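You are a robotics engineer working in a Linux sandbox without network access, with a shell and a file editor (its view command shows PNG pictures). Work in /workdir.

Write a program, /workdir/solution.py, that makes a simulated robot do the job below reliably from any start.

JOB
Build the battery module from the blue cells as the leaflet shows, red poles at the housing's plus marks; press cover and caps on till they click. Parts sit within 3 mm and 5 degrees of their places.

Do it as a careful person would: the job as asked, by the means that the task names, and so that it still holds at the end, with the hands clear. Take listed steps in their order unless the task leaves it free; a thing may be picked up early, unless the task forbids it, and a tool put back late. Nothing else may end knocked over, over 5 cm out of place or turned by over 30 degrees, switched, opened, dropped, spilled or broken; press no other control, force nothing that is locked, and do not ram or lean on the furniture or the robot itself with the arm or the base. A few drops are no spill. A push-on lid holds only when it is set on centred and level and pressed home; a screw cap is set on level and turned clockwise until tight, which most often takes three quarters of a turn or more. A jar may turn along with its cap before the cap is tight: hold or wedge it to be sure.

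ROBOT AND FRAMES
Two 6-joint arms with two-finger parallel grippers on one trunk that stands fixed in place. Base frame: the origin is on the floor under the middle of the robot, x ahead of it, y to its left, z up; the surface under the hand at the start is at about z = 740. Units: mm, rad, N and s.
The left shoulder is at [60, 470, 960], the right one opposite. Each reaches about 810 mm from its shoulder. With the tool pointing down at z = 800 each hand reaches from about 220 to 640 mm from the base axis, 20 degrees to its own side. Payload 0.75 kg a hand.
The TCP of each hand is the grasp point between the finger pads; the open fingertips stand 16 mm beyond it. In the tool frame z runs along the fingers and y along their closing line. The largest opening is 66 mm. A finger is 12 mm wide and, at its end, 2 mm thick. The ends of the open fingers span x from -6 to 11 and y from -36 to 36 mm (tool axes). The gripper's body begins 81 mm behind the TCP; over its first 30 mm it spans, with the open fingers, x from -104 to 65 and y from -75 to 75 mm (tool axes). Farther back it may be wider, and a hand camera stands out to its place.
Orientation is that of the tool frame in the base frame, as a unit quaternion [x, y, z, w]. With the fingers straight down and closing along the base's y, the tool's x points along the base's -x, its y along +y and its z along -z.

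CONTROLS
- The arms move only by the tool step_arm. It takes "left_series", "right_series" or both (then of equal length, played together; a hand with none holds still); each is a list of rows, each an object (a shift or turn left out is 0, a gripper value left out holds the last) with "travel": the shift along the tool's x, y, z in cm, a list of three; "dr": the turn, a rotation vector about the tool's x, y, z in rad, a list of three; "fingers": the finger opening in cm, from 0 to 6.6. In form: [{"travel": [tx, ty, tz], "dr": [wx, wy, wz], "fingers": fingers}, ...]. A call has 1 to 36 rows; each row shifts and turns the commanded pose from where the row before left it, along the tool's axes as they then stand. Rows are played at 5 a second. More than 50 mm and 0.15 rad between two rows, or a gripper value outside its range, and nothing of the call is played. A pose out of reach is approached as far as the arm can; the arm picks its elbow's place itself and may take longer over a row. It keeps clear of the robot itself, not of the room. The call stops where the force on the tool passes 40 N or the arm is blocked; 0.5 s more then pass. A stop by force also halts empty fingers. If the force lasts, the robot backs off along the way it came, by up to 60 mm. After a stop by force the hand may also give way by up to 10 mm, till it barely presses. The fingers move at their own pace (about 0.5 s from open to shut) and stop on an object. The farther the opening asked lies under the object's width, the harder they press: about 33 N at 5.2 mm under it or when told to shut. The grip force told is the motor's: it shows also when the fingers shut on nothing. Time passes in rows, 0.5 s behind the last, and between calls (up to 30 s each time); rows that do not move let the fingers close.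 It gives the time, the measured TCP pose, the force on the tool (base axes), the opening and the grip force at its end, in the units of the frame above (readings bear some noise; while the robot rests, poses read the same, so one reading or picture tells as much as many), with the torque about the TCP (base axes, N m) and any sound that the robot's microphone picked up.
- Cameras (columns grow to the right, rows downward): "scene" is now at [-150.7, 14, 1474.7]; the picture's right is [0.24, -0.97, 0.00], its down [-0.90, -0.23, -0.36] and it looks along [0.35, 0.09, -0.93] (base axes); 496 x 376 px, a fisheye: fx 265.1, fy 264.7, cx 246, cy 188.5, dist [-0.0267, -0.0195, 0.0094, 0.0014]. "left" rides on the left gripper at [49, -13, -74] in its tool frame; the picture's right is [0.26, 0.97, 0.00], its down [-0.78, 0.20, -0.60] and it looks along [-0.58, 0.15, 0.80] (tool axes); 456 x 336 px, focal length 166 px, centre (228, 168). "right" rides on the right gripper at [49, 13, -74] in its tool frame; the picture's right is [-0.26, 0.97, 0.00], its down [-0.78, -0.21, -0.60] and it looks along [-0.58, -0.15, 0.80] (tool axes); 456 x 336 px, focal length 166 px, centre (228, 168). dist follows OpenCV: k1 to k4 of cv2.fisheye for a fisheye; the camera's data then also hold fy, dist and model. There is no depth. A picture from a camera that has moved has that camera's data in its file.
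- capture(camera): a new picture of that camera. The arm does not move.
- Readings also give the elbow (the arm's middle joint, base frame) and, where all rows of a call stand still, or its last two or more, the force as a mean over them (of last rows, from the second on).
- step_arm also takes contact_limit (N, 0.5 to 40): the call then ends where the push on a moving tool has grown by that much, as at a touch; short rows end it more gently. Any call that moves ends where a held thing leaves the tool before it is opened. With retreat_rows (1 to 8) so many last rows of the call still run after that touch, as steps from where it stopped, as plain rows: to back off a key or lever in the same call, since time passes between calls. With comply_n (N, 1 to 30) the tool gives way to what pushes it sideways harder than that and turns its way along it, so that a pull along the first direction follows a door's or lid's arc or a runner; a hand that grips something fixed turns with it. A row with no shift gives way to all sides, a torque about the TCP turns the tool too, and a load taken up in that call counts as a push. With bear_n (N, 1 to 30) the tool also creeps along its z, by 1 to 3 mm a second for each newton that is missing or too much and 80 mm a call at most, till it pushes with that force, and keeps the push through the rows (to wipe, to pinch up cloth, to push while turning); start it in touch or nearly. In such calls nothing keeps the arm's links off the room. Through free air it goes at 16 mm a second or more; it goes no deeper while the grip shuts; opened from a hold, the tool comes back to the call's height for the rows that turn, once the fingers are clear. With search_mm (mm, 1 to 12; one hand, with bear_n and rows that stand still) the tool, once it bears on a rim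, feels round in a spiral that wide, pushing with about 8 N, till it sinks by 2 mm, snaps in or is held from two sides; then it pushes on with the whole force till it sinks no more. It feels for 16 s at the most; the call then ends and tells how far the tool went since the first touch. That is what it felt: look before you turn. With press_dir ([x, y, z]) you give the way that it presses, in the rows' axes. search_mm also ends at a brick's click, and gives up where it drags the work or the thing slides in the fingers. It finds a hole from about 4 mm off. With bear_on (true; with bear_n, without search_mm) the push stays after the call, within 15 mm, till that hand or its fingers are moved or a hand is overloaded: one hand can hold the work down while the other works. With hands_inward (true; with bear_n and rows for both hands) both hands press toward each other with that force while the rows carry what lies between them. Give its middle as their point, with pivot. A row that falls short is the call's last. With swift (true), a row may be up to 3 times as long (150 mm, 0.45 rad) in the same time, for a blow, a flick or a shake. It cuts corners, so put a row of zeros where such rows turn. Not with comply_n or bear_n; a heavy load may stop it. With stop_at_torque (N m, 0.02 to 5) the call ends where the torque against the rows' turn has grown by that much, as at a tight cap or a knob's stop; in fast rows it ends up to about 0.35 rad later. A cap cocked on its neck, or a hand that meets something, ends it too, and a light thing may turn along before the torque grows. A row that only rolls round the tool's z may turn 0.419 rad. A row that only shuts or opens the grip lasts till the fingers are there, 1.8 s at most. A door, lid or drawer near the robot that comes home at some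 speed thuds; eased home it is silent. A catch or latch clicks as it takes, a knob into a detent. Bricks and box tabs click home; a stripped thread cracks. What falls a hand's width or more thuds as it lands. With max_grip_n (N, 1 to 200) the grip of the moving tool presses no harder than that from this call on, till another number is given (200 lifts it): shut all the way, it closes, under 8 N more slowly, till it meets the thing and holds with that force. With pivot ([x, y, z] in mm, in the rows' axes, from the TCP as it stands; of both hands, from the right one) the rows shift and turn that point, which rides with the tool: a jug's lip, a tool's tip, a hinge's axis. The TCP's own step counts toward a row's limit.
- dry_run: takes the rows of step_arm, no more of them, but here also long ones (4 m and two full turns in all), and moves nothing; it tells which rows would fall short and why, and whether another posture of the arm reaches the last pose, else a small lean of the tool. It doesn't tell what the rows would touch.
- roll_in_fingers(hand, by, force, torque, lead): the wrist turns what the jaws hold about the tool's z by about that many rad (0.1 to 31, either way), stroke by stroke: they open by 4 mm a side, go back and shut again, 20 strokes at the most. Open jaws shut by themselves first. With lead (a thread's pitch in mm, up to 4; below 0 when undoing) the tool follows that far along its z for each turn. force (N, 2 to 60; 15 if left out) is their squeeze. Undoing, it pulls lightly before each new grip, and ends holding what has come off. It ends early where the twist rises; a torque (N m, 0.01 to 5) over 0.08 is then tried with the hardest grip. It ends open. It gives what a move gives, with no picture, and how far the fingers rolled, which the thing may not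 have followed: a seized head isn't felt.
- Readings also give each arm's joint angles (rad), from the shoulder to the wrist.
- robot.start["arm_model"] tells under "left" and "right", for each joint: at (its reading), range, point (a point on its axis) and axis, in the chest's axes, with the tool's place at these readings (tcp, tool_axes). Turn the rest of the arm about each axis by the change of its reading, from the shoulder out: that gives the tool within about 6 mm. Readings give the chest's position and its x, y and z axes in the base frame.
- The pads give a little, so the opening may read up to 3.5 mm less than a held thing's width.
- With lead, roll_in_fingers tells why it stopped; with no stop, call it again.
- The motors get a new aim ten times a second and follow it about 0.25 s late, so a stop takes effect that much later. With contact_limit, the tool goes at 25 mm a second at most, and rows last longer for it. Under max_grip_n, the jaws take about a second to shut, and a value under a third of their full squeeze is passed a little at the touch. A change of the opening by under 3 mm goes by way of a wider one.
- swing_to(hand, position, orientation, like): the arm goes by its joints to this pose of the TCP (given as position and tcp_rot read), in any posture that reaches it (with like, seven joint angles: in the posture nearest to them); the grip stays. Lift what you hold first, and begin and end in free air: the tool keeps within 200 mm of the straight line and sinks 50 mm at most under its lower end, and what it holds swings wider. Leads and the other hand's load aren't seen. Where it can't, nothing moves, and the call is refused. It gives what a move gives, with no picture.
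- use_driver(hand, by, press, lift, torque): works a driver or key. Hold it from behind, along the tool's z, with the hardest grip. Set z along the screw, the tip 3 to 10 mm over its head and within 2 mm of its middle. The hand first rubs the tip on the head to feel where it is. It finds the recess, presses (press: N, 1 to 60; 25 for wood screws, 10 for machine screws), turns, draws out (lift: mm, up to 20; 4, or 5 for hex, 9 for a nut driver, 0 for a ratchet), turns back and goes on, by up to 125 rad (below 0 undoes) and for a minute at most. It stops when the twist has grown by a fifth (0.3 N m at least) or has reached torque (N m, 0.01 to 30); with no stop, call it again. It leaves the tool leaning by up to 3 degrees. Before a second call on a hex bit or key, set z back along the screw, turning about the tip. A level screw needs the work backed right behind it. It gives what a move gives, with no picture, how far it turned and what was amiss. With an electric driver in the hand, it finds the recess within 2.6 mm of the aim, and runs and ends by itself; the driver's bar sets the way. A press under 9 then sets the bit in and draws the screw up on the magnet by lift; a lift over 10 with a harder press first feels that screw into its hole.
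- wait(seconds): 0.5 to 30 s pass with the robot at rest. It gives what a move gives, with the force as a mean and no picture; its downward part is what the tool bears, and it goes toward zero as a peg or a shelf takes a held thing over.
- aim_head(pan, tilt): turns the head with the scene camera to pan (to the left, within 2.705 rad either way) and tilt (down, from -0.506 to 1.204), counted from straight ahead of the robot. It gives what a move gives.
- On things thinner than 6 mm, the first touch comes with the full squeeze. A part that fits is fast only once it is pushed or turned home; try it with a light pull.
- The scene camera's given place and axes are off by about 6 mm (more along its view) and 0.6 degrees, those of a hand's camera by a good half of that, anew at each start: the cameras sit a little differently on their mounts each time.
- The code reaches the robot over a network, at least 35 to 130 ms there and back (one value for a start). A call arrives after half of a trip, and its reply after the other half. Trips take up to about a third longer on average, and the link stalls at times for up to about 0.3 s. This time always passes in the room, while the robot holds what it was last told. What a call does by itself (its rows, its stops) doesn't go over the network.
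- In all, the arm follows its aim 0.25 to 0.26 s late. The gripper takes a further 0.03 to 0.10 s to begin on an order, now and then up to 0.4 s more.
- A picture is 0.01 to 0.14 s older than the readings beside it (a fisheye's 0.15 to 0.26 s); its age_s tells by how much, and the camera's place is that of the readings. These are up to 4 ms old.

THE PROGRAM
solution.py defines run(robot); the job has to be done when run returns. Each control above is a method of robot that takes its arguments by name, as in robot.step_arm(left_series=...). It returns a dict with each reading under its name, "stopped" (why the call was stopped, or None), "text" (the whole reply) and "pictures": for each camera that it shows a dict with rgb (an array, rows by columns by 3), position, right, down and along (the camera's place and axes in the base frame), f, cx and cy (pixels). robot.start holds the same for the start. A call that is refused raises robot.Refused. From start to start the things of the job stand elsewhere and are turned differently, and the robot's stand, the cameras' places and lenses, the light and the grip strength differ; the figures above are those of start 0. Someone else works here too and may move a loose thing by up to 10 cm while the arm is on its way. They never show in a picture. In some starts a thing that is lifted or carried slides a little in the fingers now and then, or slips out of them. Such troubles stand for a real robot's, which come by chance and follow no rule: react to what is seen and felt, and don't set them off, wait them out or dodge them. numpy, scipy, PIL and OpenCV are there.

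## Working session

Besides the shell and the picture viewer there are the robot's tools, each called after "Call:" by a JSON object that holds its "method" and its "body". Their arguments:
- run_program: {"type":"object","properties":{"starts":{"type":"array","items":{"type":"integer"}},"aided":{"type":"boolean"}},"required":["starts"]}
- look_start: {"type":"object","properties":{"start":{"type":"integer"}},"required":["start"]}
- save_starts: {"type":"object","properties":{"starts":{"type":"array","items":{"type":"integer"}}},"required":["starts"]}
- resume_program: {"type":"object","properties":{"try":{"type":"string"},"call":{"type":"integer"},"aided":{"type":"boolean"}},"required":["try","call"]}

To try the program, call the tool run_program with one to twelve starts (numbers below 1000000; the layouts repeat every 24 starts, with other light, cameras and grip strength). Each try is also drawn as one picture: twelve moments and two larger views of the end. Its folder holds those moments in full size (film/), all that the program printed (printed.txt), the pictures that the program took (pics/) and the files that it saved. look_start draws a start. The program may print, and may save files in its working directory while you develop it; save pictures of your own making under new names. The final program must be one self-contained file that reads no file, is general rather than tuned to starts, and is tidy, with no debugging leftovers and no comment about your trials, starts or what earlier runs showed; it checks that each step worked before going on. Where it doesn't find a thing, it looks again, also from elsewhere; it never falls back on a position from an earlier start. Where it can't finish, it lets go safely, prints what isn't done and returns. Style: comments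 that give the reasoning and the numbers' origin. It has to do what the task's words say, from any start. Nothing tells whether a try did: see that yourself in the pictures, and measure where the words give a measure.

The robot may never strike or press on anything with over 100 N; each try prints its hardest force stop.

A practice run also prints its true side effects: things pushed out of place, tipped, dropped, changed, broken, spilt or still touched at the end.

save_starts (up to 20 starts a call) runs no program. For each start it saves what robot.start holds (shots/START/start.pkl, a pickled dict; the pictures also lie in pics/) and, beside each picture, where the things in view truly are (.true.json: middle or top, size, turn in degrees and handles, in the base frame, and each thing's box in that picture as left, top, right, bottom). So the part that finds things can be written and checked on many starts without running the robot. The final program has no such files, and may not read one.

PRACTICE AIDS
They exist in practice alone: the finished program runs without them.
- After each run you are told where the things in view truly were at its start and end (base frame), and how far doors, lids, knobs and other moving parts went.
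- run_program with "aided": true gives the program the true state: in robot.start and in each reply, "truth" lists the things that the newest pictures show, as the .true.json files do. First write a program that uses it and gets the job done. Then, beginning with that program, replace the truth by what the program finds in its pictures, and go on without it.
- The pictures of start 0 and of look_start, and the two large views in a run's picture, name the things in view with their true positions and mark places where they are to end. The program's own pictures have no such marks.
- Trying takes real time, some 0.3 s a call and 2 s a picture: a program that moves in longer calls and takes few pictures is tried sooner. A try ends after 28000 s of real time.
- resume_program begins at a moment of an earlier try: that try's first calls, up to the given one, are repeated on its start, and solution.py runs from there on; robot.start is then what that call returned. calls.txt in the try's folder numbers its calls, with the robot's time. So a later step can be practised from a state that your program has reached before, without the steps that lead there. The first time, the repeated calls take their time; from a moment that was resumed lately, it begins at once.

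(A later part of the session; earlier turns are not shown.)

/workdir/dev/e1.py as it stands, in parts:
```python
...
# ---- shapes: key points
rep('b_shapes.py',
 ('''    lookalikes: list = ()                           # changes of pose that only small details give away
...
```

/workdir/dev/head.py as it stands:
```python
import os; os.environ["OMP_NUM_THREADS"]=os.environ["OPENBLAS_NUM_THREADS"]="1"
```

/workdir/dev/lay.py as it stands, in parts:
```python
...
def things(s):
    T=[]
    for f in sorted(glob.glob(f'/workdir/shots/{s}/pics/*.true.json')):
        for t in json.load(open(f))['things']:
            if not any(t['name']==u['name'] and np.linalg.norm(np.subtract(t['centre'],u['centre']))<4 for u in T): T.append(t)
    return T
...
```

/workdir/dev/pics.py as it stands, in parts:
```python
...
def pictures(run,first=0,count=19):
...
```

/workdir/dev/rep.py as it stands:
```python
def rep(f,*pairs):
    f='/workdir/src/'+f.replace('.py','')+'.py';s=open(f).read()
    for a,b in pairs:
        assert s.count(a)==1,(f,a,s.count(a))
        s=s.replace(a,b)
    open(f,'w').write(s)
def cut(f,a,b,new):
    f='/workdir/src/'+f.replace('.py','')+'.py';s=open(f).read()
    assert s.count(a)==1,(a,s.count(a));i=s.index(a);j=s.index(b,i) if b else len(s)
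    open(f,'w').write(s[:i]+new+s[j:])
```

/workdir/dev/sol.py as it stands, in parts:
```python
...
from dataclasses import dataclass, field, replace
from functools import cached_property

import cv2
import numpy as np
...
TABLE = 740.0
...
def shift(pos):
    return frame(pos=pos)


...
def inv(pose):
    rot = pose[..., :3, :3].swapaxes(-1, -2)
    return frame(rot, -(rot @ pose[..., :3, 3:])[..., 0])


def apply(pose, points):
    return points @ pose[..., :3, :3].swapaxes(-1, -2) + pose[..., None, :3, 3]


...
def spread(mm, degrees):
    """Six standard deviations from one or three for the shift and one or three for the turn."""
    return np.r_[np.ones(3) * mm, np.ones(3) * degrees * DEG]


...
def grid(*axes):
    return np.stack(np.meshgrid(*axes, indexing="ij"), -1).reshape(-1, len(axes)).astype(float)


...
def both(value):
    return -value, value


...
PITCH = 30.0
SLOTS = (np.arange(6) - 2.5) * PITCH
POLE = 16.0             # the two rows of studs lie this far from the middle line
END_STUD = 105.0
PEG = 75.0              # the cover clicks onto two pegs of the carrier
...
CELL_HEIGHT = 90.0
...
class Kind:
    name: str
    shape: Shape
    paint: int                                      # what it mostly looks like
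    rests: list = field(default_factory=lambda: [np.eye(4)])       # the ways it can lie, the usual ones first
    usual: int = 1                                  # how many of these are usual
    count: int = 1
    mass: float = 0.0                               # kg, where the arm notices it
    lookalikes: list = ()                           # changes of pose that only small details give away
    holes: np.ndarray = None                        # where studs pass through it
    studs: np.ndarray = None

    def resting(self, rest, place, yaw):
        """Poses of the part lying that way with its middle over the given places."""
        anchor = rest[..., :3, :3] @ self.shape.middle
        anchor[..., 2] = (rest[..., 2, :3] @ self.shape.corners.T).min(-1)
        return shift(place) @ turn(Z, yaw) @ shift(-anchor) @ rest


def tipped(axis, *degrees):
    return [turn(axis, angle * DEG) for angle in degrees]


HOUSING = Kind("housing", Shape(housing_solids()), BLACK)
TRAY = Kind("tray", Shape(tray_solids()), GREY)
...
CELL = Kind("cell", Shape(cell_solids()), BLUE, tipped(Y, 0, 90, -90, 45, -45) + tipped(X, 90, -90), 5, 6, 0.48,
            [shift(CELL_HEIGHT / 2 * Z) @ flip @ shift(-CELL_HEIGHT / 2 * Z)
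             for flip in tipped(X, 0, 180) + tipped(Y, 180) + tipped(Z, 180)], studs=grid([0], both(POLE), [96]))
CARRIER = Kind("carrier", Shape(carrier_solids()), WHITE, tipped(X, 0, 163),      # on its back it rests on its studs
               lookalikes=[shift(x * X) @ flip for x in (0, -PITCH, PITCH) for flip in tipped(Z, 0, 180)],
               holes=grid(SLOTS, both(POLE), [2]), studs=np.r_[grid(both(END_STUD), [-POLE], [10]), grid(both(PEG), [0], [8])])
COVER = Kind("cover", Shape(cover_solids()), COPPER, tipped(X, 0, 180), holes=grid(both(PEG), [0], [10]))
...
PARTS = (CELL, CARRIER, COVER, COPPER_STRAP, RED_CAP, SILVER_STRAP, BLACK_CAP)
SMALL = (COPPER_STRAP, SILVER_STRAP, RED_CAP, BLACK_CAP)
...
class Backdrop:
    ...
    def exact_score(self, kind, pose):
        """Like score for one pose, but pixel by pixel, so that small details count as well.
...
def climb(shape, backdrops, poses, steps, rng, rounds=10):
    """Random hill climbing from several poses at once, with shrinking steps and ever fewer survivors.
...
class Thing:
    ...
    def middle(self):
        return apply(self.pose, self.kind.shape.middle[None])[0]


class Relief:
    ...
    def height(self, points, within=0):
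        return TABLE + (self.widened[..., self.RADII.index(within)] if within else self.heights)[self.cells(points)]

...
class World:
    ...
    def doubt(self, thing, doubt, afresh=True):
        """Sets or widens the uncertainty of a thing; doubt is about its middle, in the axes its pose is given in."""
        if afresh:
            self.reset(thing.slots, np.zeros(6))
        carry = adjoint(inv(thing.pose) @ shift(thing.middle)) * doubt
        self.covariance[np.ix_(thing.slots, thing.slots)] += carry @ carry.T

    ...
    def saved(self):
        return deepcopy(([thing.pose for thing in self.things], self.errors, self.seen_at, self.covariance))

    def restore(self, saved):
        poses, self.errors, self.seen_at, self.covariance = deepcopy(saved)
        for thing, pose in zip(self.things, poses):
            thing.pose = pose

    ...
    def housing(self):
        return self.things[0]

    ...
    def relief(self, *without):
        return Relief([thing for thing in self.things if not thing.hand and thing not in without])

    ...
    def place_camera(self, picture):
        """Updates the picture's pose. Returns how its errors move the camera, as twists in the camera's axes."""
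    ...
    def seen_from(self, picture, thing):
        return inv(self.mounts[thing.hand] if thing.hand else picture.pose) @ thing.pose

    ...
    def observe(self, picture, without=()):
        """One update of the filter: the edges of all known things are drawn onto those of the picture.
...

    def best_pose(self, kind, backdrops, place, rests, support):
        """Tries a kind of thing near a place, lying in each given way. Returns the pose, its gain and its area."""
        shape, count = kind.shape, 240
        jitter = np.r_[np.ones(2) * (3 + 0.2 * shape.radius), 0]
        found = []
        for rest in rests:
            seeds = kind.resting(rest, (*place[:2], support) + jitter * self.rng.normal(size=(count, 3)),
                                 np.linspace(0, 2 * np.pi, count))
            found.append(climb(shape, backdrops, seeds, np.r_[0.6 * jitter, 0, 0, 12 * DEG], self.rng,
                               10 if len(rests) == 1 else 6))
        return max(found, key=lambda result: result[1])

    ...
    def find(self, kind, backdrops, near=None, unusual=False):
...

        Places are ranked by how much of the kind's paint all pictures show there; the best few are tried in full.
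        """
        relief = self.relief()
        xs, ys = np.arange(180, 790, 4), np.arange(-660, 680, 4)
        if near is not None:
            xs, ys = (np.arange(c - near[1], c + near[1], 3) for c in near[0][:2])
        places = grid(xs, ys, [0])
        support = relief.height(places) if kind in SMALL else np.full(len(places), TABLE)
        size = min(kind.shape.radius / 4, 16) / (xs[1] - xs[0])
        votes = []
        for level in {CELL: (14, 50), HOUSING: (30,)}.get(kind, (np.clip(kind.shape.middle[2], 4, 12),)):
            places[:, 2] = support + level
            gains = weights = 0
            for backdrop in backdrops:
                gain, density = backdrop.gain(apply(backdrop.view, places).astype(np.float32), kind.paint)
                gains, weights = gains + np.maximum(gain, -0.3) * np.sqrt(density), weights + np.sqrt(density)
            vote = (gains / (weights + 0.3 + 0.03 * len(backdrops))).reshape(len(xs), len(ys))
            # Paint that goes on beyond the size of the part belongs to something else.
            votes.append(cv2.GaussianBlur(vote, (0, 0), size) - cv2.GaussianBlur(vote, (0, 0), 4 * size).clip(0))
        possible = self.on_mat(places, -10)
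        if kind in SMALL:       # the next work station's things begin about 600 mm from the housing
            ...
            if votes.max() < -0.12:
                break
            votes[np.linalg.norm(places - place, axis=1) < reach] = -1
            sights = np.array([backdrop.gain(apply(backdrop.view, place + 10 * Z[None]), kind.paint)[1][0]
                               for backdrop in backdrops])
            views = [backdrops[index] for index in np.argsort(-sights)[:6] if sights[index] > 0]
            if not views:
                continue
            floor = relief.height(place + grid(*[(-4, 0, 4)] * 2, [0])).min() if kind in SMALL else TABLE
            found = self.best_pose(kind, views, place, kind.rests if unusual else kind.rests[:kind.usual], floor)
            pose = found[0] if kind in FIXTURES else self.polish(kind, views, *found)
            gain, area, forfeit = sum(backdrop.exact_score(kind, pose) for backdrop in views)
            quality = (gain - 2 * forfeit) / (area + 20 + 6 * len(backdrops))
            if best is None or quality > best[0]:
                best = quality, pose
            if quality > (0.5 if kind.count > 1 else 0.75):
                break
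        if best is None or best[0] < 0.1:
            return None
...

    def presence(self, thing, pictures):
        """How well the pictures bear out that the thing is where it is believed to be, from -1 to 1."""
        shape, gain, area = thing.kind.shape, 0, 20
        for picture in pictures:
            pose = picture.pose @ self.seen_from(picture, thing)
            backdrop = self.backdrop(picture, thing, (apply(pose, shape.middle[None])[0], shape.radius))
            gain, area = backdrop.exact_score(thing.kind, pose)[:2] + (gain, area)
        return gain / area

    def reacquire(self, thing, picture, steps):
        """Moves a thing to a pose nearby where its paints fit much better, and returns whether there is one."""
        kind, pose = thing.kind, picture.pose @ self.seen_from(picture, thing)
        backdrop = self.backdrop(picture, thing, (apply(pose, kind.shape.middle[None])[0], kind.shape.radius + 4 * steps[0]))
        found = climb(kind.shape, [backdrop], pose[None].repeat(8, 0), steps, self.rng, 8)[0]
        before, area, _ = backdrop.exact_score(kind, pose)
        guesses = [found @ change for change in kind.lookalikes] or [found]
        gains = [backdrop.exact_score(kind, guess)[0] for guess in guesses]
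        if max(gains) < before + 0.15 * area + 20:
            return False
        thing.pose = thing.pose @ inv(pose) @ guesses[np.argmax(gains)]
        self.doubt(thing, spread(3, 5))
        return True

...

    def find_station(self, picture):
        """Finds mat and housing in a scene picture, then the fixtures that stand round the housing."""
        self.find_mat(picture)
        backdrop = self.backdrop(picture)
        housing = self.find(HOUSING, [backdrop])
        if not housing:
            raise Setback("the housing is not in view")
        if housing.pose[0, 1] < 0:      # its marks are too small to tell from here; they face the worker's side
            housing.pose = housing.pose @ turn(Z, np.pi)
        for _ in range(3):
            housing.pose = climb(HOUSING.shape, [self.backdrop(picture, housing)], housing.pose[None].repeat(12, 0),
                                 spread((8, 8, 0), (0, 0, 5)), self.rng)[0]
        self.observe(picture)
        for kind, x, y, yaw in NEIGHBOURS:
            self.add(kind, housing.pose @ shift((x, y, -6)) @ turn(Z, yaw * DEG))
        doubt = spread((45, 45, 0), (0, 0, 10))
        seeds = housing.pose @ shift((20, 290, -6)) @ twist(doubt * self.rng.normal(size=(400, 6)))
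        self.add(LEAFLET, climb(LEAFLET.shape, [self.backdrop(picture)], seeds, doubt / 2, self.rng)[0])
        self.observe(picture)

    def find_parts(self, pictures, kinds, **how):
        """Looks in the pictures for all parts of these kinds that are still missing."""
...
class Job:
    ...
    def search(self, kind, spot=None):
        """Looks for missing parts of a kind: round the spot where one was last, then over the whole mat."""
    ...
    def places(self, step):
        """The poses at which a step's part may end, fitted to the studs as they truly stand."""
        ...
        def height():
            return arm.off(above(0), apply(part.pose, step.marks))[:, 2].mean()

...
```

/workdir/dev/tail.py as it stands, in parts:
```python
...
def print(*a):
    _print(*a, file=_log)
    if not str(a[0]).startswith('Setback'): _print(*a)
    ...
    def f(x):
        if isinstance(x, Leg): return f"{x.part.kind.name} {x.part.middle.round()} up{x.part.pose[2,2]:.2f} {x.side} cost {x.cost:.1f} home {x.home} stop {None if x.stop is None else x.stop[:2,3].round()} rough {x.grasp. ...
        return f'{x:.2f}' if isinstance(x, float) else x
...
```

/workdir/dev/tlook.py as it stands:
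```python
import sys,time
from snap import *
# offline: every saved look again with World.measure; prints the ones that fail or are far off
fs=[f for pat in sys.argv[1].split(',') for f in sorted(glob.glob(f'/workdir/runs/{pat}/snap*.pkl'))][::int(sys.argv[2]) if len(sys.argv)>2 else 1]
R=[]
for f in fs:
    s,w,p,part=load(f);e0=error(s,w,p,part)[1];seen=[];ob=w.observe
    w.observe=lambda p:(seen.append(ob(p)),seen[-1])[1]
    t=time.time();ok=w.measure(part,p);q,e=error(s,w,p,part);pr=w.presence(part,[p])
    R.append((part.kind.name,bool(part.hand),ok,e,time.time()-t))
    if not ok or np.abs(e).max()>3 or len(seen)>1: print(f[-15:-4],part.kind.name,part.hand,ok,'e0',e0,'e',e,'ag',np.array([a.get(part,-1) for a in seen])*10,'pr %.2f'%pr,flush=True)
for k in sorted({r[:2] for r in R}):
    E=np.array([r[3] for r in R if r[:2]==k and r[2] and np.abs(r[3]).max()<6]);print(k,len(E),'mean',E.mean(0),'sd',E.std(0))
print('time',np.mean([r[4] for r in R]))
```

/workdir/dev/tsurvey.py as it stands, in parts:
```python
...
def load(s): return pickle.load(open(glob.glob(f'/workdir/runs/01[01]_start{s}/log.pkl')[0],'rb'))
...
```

```bash
cd /workdir/dev; cp -r ../src /tmp/src_018; cat > /tmp/e.py <<'EOF'
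from rep import *
rep('b_shapes',("""               lookalikes=[shift(x * X) @ flip for x in (0, -PITCH, PITCH) for flip in tipped(Z, 0, 180)],
               holes=grid(SLOTS, both(POLE), [2]), studs=np.r_[grid(both(END_STUD), [-POLE], [10]), grid(both(PEG), [0], [8])])""",
"""               lookalikes=[shift((x, 0, 1.9)) @ flip @ shift(-1.9 * Z) for x in (0, -PITCH, PITCH) for flip in FLIPS],
               holes=grid(SLOTS, both(POLE), [2]),
               studs=np.r_[grid(both(END_STUD), [-POLE], [10]), grid(both(PEG), [0], [8])])"""),
("""            [shift(CELL_HEIGHT / 2 * Z) @ flip @ shift(-CELL_HEIGHT / 2 * Z)
             for flip in tipped(X, 0, 180) + tipped(Y, 180) + tipped(Z, 180)], studs=grid([0], both(POLE), [96]))""",
"""            [shift(CELL_HEIGHT / 2 * Z) @ flip @ shift(-CELL_HEIGHT / 2 * Z) for flip in FLIPS],
            studs=grid([0], both(POLE), [96]))"""),
("HOUSING = Kind(","FLIPS = tipped(X, 0, 180) + tipped(Y, 180) + tipped(Z, 180)\nHOUSING = Kind("),
("    lookalikes: list = ()                           # changes of pose that only small details give away",
 "    lookalikes: list = ()                           # changes of pose that only small details give away; first, none"))
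cut('d_world',"    def reacquire(","    def find_station(",'''    def backdrop_for(self, thing, picture, margin=0):
        """The thing's pose in the base frame, and the patch of the picture round it with all else drawn in."""
        pose, shape = picture.pose @ self.seen_from(picture, thing), thing.kind.shape
        return pose, self.backdrop(picture, thing, (apply(pose, shape.middle[None])[0], shape.radius + margin))

    def presence(self, thing, pictures):
        """How well the pictures bear out that the thing is where it is believed to be, from -1 to 1."""
        gain, area = 0, 20
        for pose, backdrop in (self.backdrop_for(thing, picture) for picture in pictures):
            gain, area = backdrop.exact_score(thing.kind, pose)[:2] + (gain, area)
        return gain / area

    def reacquire(self, thing, picture, steps):
        """Moves a thing to the pose nearby where its paints fit best. Returns whether they fit much better there."""
        pose, backdrop = self.backdrop_for(thing, picture, 4 * steps[0])
        found = climb(thing.kind.shape, [backdrop], pose[None].repeat(8, 0), steps, self.rng, 8)[0]
        (before, area, _), (after, _, _) = (backdrop.exact_score(thing.kind, guess) for guess in (pose, found))
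        thing.pose = thing.pose @ inv(pose) @ found
        self.doubt(thing, spread(3, 5))
        return after > before + 0.15 * area + 20

    def tell_apart(self, thing, picture):
        """Takes on a pose that looks almost the same if 100 px or more speak for it. Returns whether there is one."""
        pose, backdrop = self.backdrop_for(thing, picture, PITCH)
        gains = np.array([backdrop.exact_score(thing.kind, pose @ change)[0] for change in thing.kind.lookalikes])
        if gains.max() < gains[0] + 100:
            return False
        thing.pose = thing.pose @ thing.kind.lookalikes[gains.argmax()]
        self.doubt(thing, spread(2, 3))
        return True

    def measure(self, part, picture):
        """Fits a part, and all else in view, to a close picture. Returns whether the part is there.

        Edges pull a part in only from about 3 mm away, so poses that its paints suggest are tried as well. The best fit
        is judged mostly by the edges, since silver on the white carrier hardly shows by its paint.
        """
        for thing in self.things:
            if thing.kind in PARTS:     # any part may have been nudged a little
                self.doubt(thing, spread((0.1, 0.1, 0.02), (0.03, 0.03, 0.1)), afresh=False)
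        self.doubt(part, spread(1, 1.5), afresh=False)
        start = self.saved()
        best = 0.5, start
        for steps in (None, spread(4, 7), spread(9, 20)):
            self.restore(start)
            self.place_camera(picture)
            # A small loose part has so few edges that other things could pass for it, unless its paints speak for it.
            unsettled = best[0] < 0.75 and (part.hand or part.kind not in SMALL)
            if steps is None or self.reacquire(part, picture, steps) or unsettled:
                score = self.observe(picture).get(part, 0) + 0.5 * np.clip(self.presence(part, [picture]), 0, 1)
                if score > best[0]:
                    best = score + 0.05, self.saved()
            if steps is not None and best[0] > 0.9:
                break
        self.restore(best[1])
        self.place_camera(picture)
        for _ in range(2):
            if best[1] is not start and part.kind.lookalikes and not part.hand and self.tell_apart(part, picture):
                self.observe(picture)
        return best[1] is not start

''')
cut('d_world','''    def presence(self, thing, pictures):
        """How well the pictures bear out that the thing is where it is believed to be, from -1 to 1."""
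        shape, gain''',"    def backdrop_for(","")
rep('d_world',("""        support = relief.height(places) if kind in SMALL else np.full(len(places), TABLE)
""","""        # Small parts lie on whatever is there. Large ones lie on or near the mat, unless they fell onto the module.
        supports = [relief.height(places)] if kind in SMALL else [TABLE] + unusual * [relief.height(places, 18)]
"""),
("""        for level in {CELL: (14, 50), HOUSING: (30,)}.get(kind, (np.clip(kind.shape.middle[2], 4, 12),)):
            places[:, 2] = support + level
""","""        levels = {CELL: (14, 50), HOUSING: (30,)}.get(kind, (np.clip(kind.shape.middle[2], 4, 12),))
        for support, level in product(supports, levels):
            places[:, 2] = support + level
"""),
("""            floor = relief.height(place + grid(*[(-4, 0, 4)] * 2, [0])).min() if kind in SMALL else TABLE
            found = self.best_pose(kind, views, place, kind.rests if unusual else kind.rests[:kind.usual], floor)
""","""            ground = relief.height(place + grid(*[(-4, 0, 4)] * 2, [0]))
            floors = [ground.min()] if kind in SMALL else [TABLE] + [ground.max()] * int(unusual and ground.max() > TABLE + 40)
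            found = self.best_pose(kind, views, place, kind.rests if unusual else kind.rests[:kind.usual], floors)
"""),
("""    def best_pose(self, kind, backdrops, place, rests, support):
        \"\"\"Tries a kind of thing near a place, lying in each given way. Returns the pose, its gain and its area.\"\"\"""",
"""    def best_pose(self, kind, backdrops, place, rests, floors):
        \"\"\"Tries a kind of thing near a place, in each rest on each floor. Returns the pose, its gain and its area.\"\"\""""),
("""        for rest in rests:
            seeds = kind.resting(rest, (*place[:2], support)""","""        for rest, floor in product(rests, floors):
            seeds = kind.resting(rest, (*place[:2], floor)"""))
rep('a_geometry',("from functools import cached_property\n","from functools import cached_property\nfrom itertools import product\n"))
EOF
PYTHONPATH=. python3 /tmp/e.py; cd ..; cat src/*.py > dev/sol.py; cd dev; grep -n "def presence" sol.py; cat pics.py; sed -n '/    def find(self/,/return thing/p' ../src/d_world.py
```

```text
1052:    def presence(self, thing, pictures):
import json,glob,re,ast
from snap import *
def postures(run):
    out={'left':[],'right':[]};side=gap=None
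    for l in open(f'/workdir/runs/{run}/trace.txt'):
        m=re.match(r'\s+(?:call|CALL)#\d+ t\d+ (\w) .*?gap([\d.]+)',l)
        if m: side,gap={'l':'left','r':'right'}[m[1]],float(m[2])
        m=re.search(r' at (\[.*?\]) aim',l)
        if m: out[side].append((np.array(ast.literal_eval(m[1])),gap))
    return out
def pictures(run,first=0,count=19):
    P=postures(run);pal={c:Palette() for c in('scene','left','right')};out=[]
    cams={s:shift(SHOULDER[s])@chain(np.array([q for q,_ in P[s]]))[-1]@MOUNTS[s] for s in SIDES}
    fs=[f for f in sorted(glob.glob(f'/workdir/runs/{run}/pics/*.png'),key=lambda f:int(f.split('/')[-1].split('_')[0])) if '/000_' not in f]
    for f in fs[first:first+count]:
        d=json.load(open(f[:-3]+'json'));d['rgb']=np.ascontiguousarray(cv2.imread(f)[...,::-1]);c=f[:-4].split('_')[-1];r=None
        if c in SIDES:
            e=np.linalg.norm(cams[c][:,:3,3]-d['position'],axis=1)+200*np.linalg.norm(cams[c][:,:3,2]-d['along'],axis=1)+200*np.linalg.norm(cams[c][:,:3,0]-d['right'],axis=1)
            q,gap=P[c][e.argmin()];s=-1 if c=='left' else 1
            r={c+'_joint angles':np.insert(q*np.array([s,1,1,s,1,s]),2,0),c+'_finger_gap':gap}
        out.append(Picture(c,d,pal[c],r))
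    return out
    def find(self, kind, backdrops, near=None, unusual=False):
        """Looks in the pictures for one more thing of a kind, and adds it to the world and the backdrops.

        Places are ranked by how much of the kind's paint all pictures show there; the best few are tried in full.
        """
        relief = self.relief()
        xs, ys = np.arange(180, 790, 4), np.arange(-660, 680, 4)
        if near is not None:
            xs, ys = (np.arange(c - near[1], c + near[1], 3) for c in near[0][:2])
        places = grid(xs, ys, [0])
        # Small parts lie on whatever is there. Large ones lie on or near the mat, unless they fell onto the module.
        supports = [relief.height(places)] if kind in SMALL else [TABLE] + unusual * [relief.height(places, 18)]
        size = min(kind.shape.radius / 4, 16) / (xs[1] - xs[0])
        votes = []
        levels = {CELL: (14, 50), HOUSING: (30,)}.get(kind, (np.clip(kind.shape.middle[2], 4, 12),))
        for support, level in product(supports, levels):
            places[:, 2] = support + level
            gains = weights = 0
            for backdrop in backdrops:
                gain, density = backdrop.gain(apply(backdrop.view, places).astype(np.float32), kind.paint)
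                gains, weights = gains + np.maximum(gain, -0.3) * np.sqrt(density), weights + np.sqrt(density)
            vote = (gains / (weights + 0.3 + 0.03 * len(backdrops))).reshape(len(xs), len(ys))
            # Paint that goes on beyond the size of the part belongs to something else.
            votes.append(cv2.GaussianBlur(vote, (0, 0), size) - cv2.GaussianBlur(vote, (0, 0), 4 * size).clip(0))
        possible = self.on_mat(places, -10)
        if kind in SMALL:       # the next work station's things begin about 600 mm from the housing
            possible &= np.abs(places[:, 1] - self.housing.middle[1]) < 560
        if kind in SMALL and near is None:      # the housing's marks and clamps would pass for small parts
            possible &= (np.abs(apply(inv(self.housing.pose), places)[:, :2]) > (135, 50)).any(1)
        votes = np.where(possible, np.max(votes, 0).ravel(), -1)
        best, reach = None, 0.7 * kind.shape.radius + 8
        for _ in range(5):
            place = places[votes.argmax()]
            if votes.max() < -0.12:
                break
            votes[np.linalg.norm(places - place, axis=1) < reach] = -1
            sights = np.array([backdrop.gain(apply(backdrop.view, place + 10 * Z[None]), kind.paint)[1][0]
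                               for backdrop in backdrops])
            views = [backdrops[index] for index in np.argsort(-sights)[:6] if sights[index] > 0]
            if not views:
                continue
            ground = relief.height(place + grid(*[(-4, 0, 4)] * 2, [0]))
            floors = [ground.min()] if kind in SMALL else [TABLE] + [ground.max()] * int(unusual and ground.max() > TABLE + 40)
            found = self.best_pose(kind, views, place, kind.rests if unusual else kind.rests[:kind.usual], floors)
            pose = found[0] if kind in FIXTURES else self.polish(kind, views, *found)
            gain, area, forfeit = sum(backdrop.exact_score(kind, pose) for backdrop in views)
            quality = (gain - 2 * forfeit) / (area + 20 + 6 * len(backdrops))
            if best is None or quality > best[0]:
                best = quality, pose
            if quality > (0.5 if kind.count > 1 else 0.75):
                break
        if best is None or best[0] < 0.1:
            return None
        thing = self.add(kind, best[1])
        for backdrop in backdrops:
            backdrop.draw([(kind.shape, backdrop.view @ thing.pose)])
        return thing
```

```bash
cd /workdir/dev; cat > t17.py <<'EOF'
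from pics import *
import sys,time
# replay the search after look n of a run
for spec in sys.argv[1:]:
    run,n=spec.split(':');n=int(n)
    s,w,p,part=load(f'/workdir/runs/{run}/snap{n:03d}.pkl');w.measure(part,p)
    fs=[f for f in sorted(glob.glob(f'/workdir/runs/{run}/pics/*.png'),key=lambda f:int(f.split('/')[-1].split('_')[0])) if '/000_' not in f]
    i=next(i for i,f in enumerate(fs) if np.array_equal(cv2.imread(f)[...,::-1],p.rgb))
    L=open(f'/workdir/runs/{run}/trace.txt').read().split(f'look#{n} ')[1];m=re.search(r'SEARCHED \D+\[([^\]]*)\](.*)',L);spot=np.array(m[1].split(),float)
    w.things.remove(part);P=pictures(run,i+1,3)
    for seed in range(3):
        w.rng=np.random.default_rng(seed);t=time.time()
        if not seed:
            for q in P:w.observe(q)
        k=len(w.things);w.find_parts(P,[part.kind],near=(spot,150),unusual=True)
        for t_ in w.things[k:]: print(spec,t_.kind.name,t_.middle,'up %.2f'%t_.pose[2,2],'yaw %.0f'%np.degrees(np.arctan2(t_.pose[1,0],t_.pose[0,0])),'pres %.2f'%w.presence(t_,P),'%.0fs'%(time.time()-t),apply(inv(w.housing.pose),t_.middle[None])[0])
        del w.things[k:]
    print('   was',m[2][-90:])
EOF
export OMP_NUM_THREADS=1; (python3 t17.py 018_start134:53 018_start128:47 018_start128:51 > /tmp/o1 2>&1 &  python3 t17.py 018_start123:23 018_start135:29 018_start135:41 018_start128:74 > /tmp/o2 2>&1; wait); cat /tmp/o1 /tmp/o2
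```

```text
018_start134:53 carrier [430.8  12.6 848.4] up 1.00 yaw -90 pres 0.44 2s [ -0.9   0.9 102.8]
018_start134:53 carrier [430.9  10.6 849.6] up 1.00 yaw -90 pres 0.44 2s [  1.1   0.9 103.9]
018_start134:53 carrier [431.   11.9 848.7] up 1.00 yaw -90 pres 0.44 2s [ -0.2   1.1 103.1]
   was  -> [] missing true [15.  0. 55.] yaw 0 tilt 0 err [ 0.8  0.2 -0.3]
018_start128:47 carrier [ 426.7 -379.7  762.9] up 0.97 yaw -35 pres 0.87 1s [430.4 -64.3  17.3]
018_start128:47 carrier [ 425.3 -378.8  761. ] up 0.96 yaw -35 pres 0.87 1s [429.4 -65.7  15.4]
018_start128:47 carrier [ 425.8 -380.1  761. ] up 0.99 yaw -35 pres 0.88 1s [430.7 -65.2  15.3]
   was  747.0], np.float64(-0.98))]  true [431. -63.  14.] yaw 55 tilt 14 err [  1.3  -3.2 -12.6]
018_start128:51 carrier [ 362.3 -370.7  746.7] up -0.97 yaw -31 pres 0.91 1s [ 420.9 -128.6    1. ]
018_start128:51 carrier [ 361.5 -373.7  749.3] up -1.00 yaw 148 pres 0.82 1s [ 423.9 -129.4    3.5]
018_start128:51 carrier [ 362.9 -370.7  747.5] up -0.96 yaw 149 pres 0.91 1s [ 421.  -128.     1.8]
   was , 761.0], np.float64(1.0))]  true [ 422. -128.   -2.] yaw 59 tilt 162 err [ 0.2 -1.3 16.9]
018_start123:23 cell [388.8 457.4 797.6] up 1.00 yaw -90 pres 0.87 1s [-305.7  -89.9   51.9]
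018_start123:23 cell [388.9 458.  797.6] up 1.00 yaw -90 pres 0.85 1s [-306.4  -89.9   51.9]
018_start123:23 cell [388.7 457.4 797.6] up 1.00 yaw -89 pres 0.87 1s [-305.8  -90.    51.9]
   was 8.0, 798.0], np.float64(1.0))]  true [-306.  -89.   51.] yaw 0 tilt 0 err [-0.3 -0.6  1.6]
018_start135:29 cell [353.8 284.3 768.7] up 0.32 yaw -89 pres 1.50 1s [-182.7  -76.9   23.1]
018_start135:29 cell [353.7 282.1 771.3] up 0.17 yaw -69 pres 1.31 1s [-180.6  -77.    25.8]
018_start135:29 cell [353.8 284.2 769.5] up 0.35 yaw -90 pres 1.53 1s [-182.6  -76.9   23.9]
   was 0, 772.0], np.float64(0.36))]  true [-183.  -76.   26.] yaw 0 tilt 67 err [ 0.2 -0.6  0.3]
018_start135:41 cell [599.  563.9 757.8] up 0.07 yaw -61 pres 1.71 1s [-460.2  170.8   12.4]
018_start135:41 cell [598.6 562.6 758. ] up -0.04 yaw 124 pres 1.79 1s [-458.9  170.4   12.6]
018_start135:41 cell [597.9 562.6 758.1] up -0.07 yaw 96 pres 1.78 1s [-458.9  169.7   12.7]
   was 759.0], np.float64(-0.07))]  true [-459.  171.    7.] yaw -24 tilt 90 err [ 0.5 -1.1  7.1]
018_start128:74 carrier [633.3 414.4 743. ] up -0.97 yaw 88 pres 0.93 1s [-362.1  148.5   -2.5]
018_start128:74 carrier [632.4 415.  746. ] up -0.94 yaw 88 pres 0.92 0s [-362.8  147.5    0.5]
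018_start128:74 carrier [631.3 415.2 748.2] up -0.95 yaw 87 pres 0.87 0s [-363.   146.5    2.7]
   was 746.0], np.float64(-0.96))]  true [-363.  148.   -2.] yaw -3 tilt 162 err [-0.6 -0.4  2.8]
```

```bash
cd /workdir/dev; export OMP_NUM_THREADS=1; (timeout 560 python3 tlook.py 018_start128,018_start123 > /tmp/o1 2>&1 &  timeout 560 python3 tlook.py 018_start121,018_start141,018_start135 > /tmp/o2 2>&1; wait); grep -v -E "True e0 .* e \[ ?-?[012]\.[0-9]? +-?[012]\.[0-9]? +-?[012]\.[0-9]? ?\]" /tmp/o1 | cut -c1-170; echo;  grep -v -E "True e0 .* e \[ ?-?[012]\.[0-9]? +-?[012]\.[0-9]? +-?[012]\.[0-9]? ?\]" /tmp/o2 | cut -c1-170
```

```text
128/snap043 carrier right True e0 [30.7 -1.6  0.4] e [29.1 -1.5  1.1] ag [4.5] pr 0.66
128/snap044 carrier right True e0 [-30.9  -0.9   0.6] e [-29.8   0.2   0.5] ag [3.7 3.1 0.4] pr 0.52
128/snap045 carrier right False e0 [-29.8   0.6   1.3] e [-29.8   0.6   1.3] ag [0.9 0.9 0.8] pr 0.52
128/snap046 carrier right False e0 [-17.6 -23.6   1.3] e [-17.6 -23.6   1.3] ag [1.2 0.7 0.6] pr 0.73
128/snap049 carrier right True e0 [-7.3  1.3 -1.8] e [-1.6  6.9 -6.1] ag [0.8 0.5 3.3] pr 0.63
128/snap050 carrier right False e0 [ -2.  -14.    0.7] e [ -2.  -14.    0.7] ag [0.2 0.4 0.4] pr -0.48
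128/snap051 carrier None False e0 [ 21.1  27.2 115.7] e [ 21.1  27.2 115.7] ag [0.1 0.2 0.5] pr -0.54
128/snap054 carrier right True e0 [ 4.2  7.1 10.2] e [ 3.  -1.6 13.3] ag [0.7 6. ] pr 0.90
128/snap055 carrier right True e0 [ 0.1  0.4 13.8] e [-0.4 -0.2 13.7] ag [5.1] pr 0.85
128/snap058 carrier right True e0 [-0.7  2.8 12.1] e [-1.   3.7 13.3] ag [5.6] pr 0.74
128/snap059 carrier right True e0 [-1.7 -0.2 15.3] e [-0.6 -0.2 14.5] ag [5.4] pr 0.50
128/snap060 carrier right True e0 [-0.6  0.3 15.5] e [-0.7  0.1 14.3] ag [5.7] pr 0.44
128/snap061 carrier right True e0 [-0.8 -0.5 13.8] e [-0.7 -0.1 13.9] ag [5.9] pr 0.46
128/snap062 carrier right True e0 [-0.2 -0.5 15.8] e [-0.4 -0.7 14.5] ag [5.4] pr 0.41
128/snap063 carrier right True e0 [-0.5  0.5 15.5] e [-0.5  0.1 15.2] ag [5.6] pr 0.47
128/snap064 carrier right True e0 [ 0.1  0.1 15. ] e [-0.1  0.2 14.6] ag [5.3] pr 0.43
128/snap065 carrier right True e0 [ 0.3 -0.5 13.9] e [ 0.1 -0.2 14.3] ag [5.4] pr 0.47
128/snap066 carrier right True e0 [-1.  -0.6 15. ] e [-0.6 -0.4 14.5] ag [5.5] pr 0.47
128/snap067 carrier right True e0 [-0.5  0.6 14.2] e [-0.5  0.3 14.1] ag [5.7] pr 0.48
128/snap068 carrier right True e0 [ 0.6  0.5 15. ] e [ 0.   0.2 14.5] ag [5.1] pr 0.44
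128/snap069 carrier right True e0 [ 2.3 -0.  13.9] e [ 3.2  0.2 14.3] ag [5.7] pr 0.67
128/snap072 carrier left True e0 [-3.3  3.5 13.8] e [-3.1  3.9 13.2] ag [5.2] pr 0.83
128/snap073 carrier left True e0 [-1.1  0.2 16.7] e [-0.1  1.3 15.9] ag [3.1 1.9 0.3] pr 0.42
128/snap074 carrier None False e0 [ 1.  -3.6 19.5] e [ 1.  -3.6 19.5] ag [0.4 0.4 0.4] pr 0.53
128/snap077 carrier left False e0 [0.3 0.1 0.2] e [0.3 0.1 0.2] ag [4.5 1.5 0.4] pr -0.27
128/snap078 carrier None False e0 [  7.6 -12.5  22.6] e [  7.6 -12.5  22.6] ag [0.2 0.1 0. ] pr -0.90
123/snap002 silver strap left True e0 [ 0.3 -0.3 -0.6] e [-0.1  3.2  0.8] ag [2.2 4.6 4.7] pr 0.69
123/snap003 silver strap left False e0 [1.9 0.  1.6] e [1.9 0.  1.6] ag [1.5 1.7 1.9] pr -0.03
('black cap', False) 2 mean [ 0.6 -0.  -0.6] sd [0.2 0.1 0.4]
('black cap', True) 2 mean [ 0.1 -0.  -0.2] sd [0.2 0.6 0.4]
('carrier', False) 15 mean [-0.3  0.1  0.2] sd [0.5 0.5 0.5]
('carrier', True) 6 mean [-0.2 -0.3  0.3] sd [0.3 0.4 0.4]
('cell', False) 28 mean [-0.1  0.1  0.2] sd [0.9 0.7 0.6]
('cell', True) 50 mean [ 0.1  0.  -0.5] sd [0.7 0.6 0.7]
('copper strap', False) 14 mean [-0.1 -0.3  0.1] sd [0.6 0.6 0.6]
('copper strap', True) 19 mean [-0.1 -0.2 -0.7] sd [0.7 0.6 0.9]
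('cover', False) 4 mean [-0.6 -0.4  0.9] sd [0.1 0.3 0.2]
('cover', True) 4 mean [ 0.  -0.4  0.6] sd [0.2 0.3 0.5]
('red cap', False) 2 mean [-0.2  0.3 -0.8] sd [0.2 0.1 0.7]
('red cap', True) 2 mean [-0.1 -0.1 -0.3] sd [0.3 0.2 0.1]
('silver strap', False) 6 mean [-0.4  0.1  0.4] sd [0.6 0.5 0.9]
('silver strap', True) 7 mean [-0.1  0.2  0.7] sd [0.4 1.4 0.7]
time 0.29818958044052124

121/snap084 silver strap None False e0 [-65.   15.1  -1.1] e [-65.   15.1  -1.1] ag [  0. -10. -10.] pr -0.68
141/snap090 copper strap left True e0 [-0.5 -0.3 -2.1] e [-1.4 -0.4 -3.2] ag [7.6] pr 0.67
135/snap042 cell None True e0 [ 0.5 -1.1  7.1] e [-0.6  0.2  3.1] ag [9.1] pr 1.75
('black cap', False) 6 mean [-0.1 -0.1 -1.3] sd [0.8 0.5 0.8]
('black cap', True) 6 mean [-0.1  0.1 -1.1] sd [1.1 0.3 0.3]
('carrier', False) 8 mean [-0.1  0.   0.9] sd [0.3 0.2 0.7]
('carrier', True) 11 mean [ 0.  -0.   0.4] sd [0.4 0.2 0.5]
('cell', False) 46 mean [-0.2 -0.1  0.3] sd [0.5 1.  1. ]
('cell', True) 83 mean [ 0.1 -0.1 -0.5] sd [0.7 0.6 0.9]
('copper strap', False) 42 mean [0.1 0.  0.3] sd [0.5 0.4 0.6]
('copper strap', True) 57 mean [-0.1  0.1 -0.4] sd [0.8 0.5 0.9]
('cover', False) 8 mean [0.3 0.  0.5] sd [0.3 0.3 0.4]
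('cover', True) 8 mean [-0.2 -0.1  0.4] sd [0.5 0.3 0.5]
('red cap', False) 6 mean [-0.2  0.2 -0.9] sd [0.3 0.3 0.7]
('red cap', True) 6 mean [ 0.6  0.1 -1.2] sd [0.4 0.6 0.5]
('silver strap', False) 18 mean [0.3 0.1 0. ] sd [0.7 0.4 0.7]
('silver strap', True) 26 mean [0.3 0.  0. ] sd [0.6 0.4 0.9]
time 0.2366003336676632
```

```bash
cd /workdir; wc -l src/*.py; cat build.sh
```

```text
   147 src/a_geometry.py
   239 src/b_shapes.py
   251 src/c_pictures.py
   528 src/d_world.py
   184 src/e_plans.py
   203 src/f_arms.py
   386 src/g_job.py
  1938 total
#!/bin/bash
# build.sh [tail]: concatenates src/*.py (and a dev-only tail) into solution.py
cd /workdir; cat src/*.py > dev/sol.py
if [ -n "$1" ]; then cat dev/head.py src/*.py "$@" > solution.py; else cat src/*.py > solution.py; fi
python3 -m pyflakes solution.py 2>/dev/null | grep -v "unable to detect" | head; python3 -c "import ast;ast.parse(open('solution.py').read())"
```

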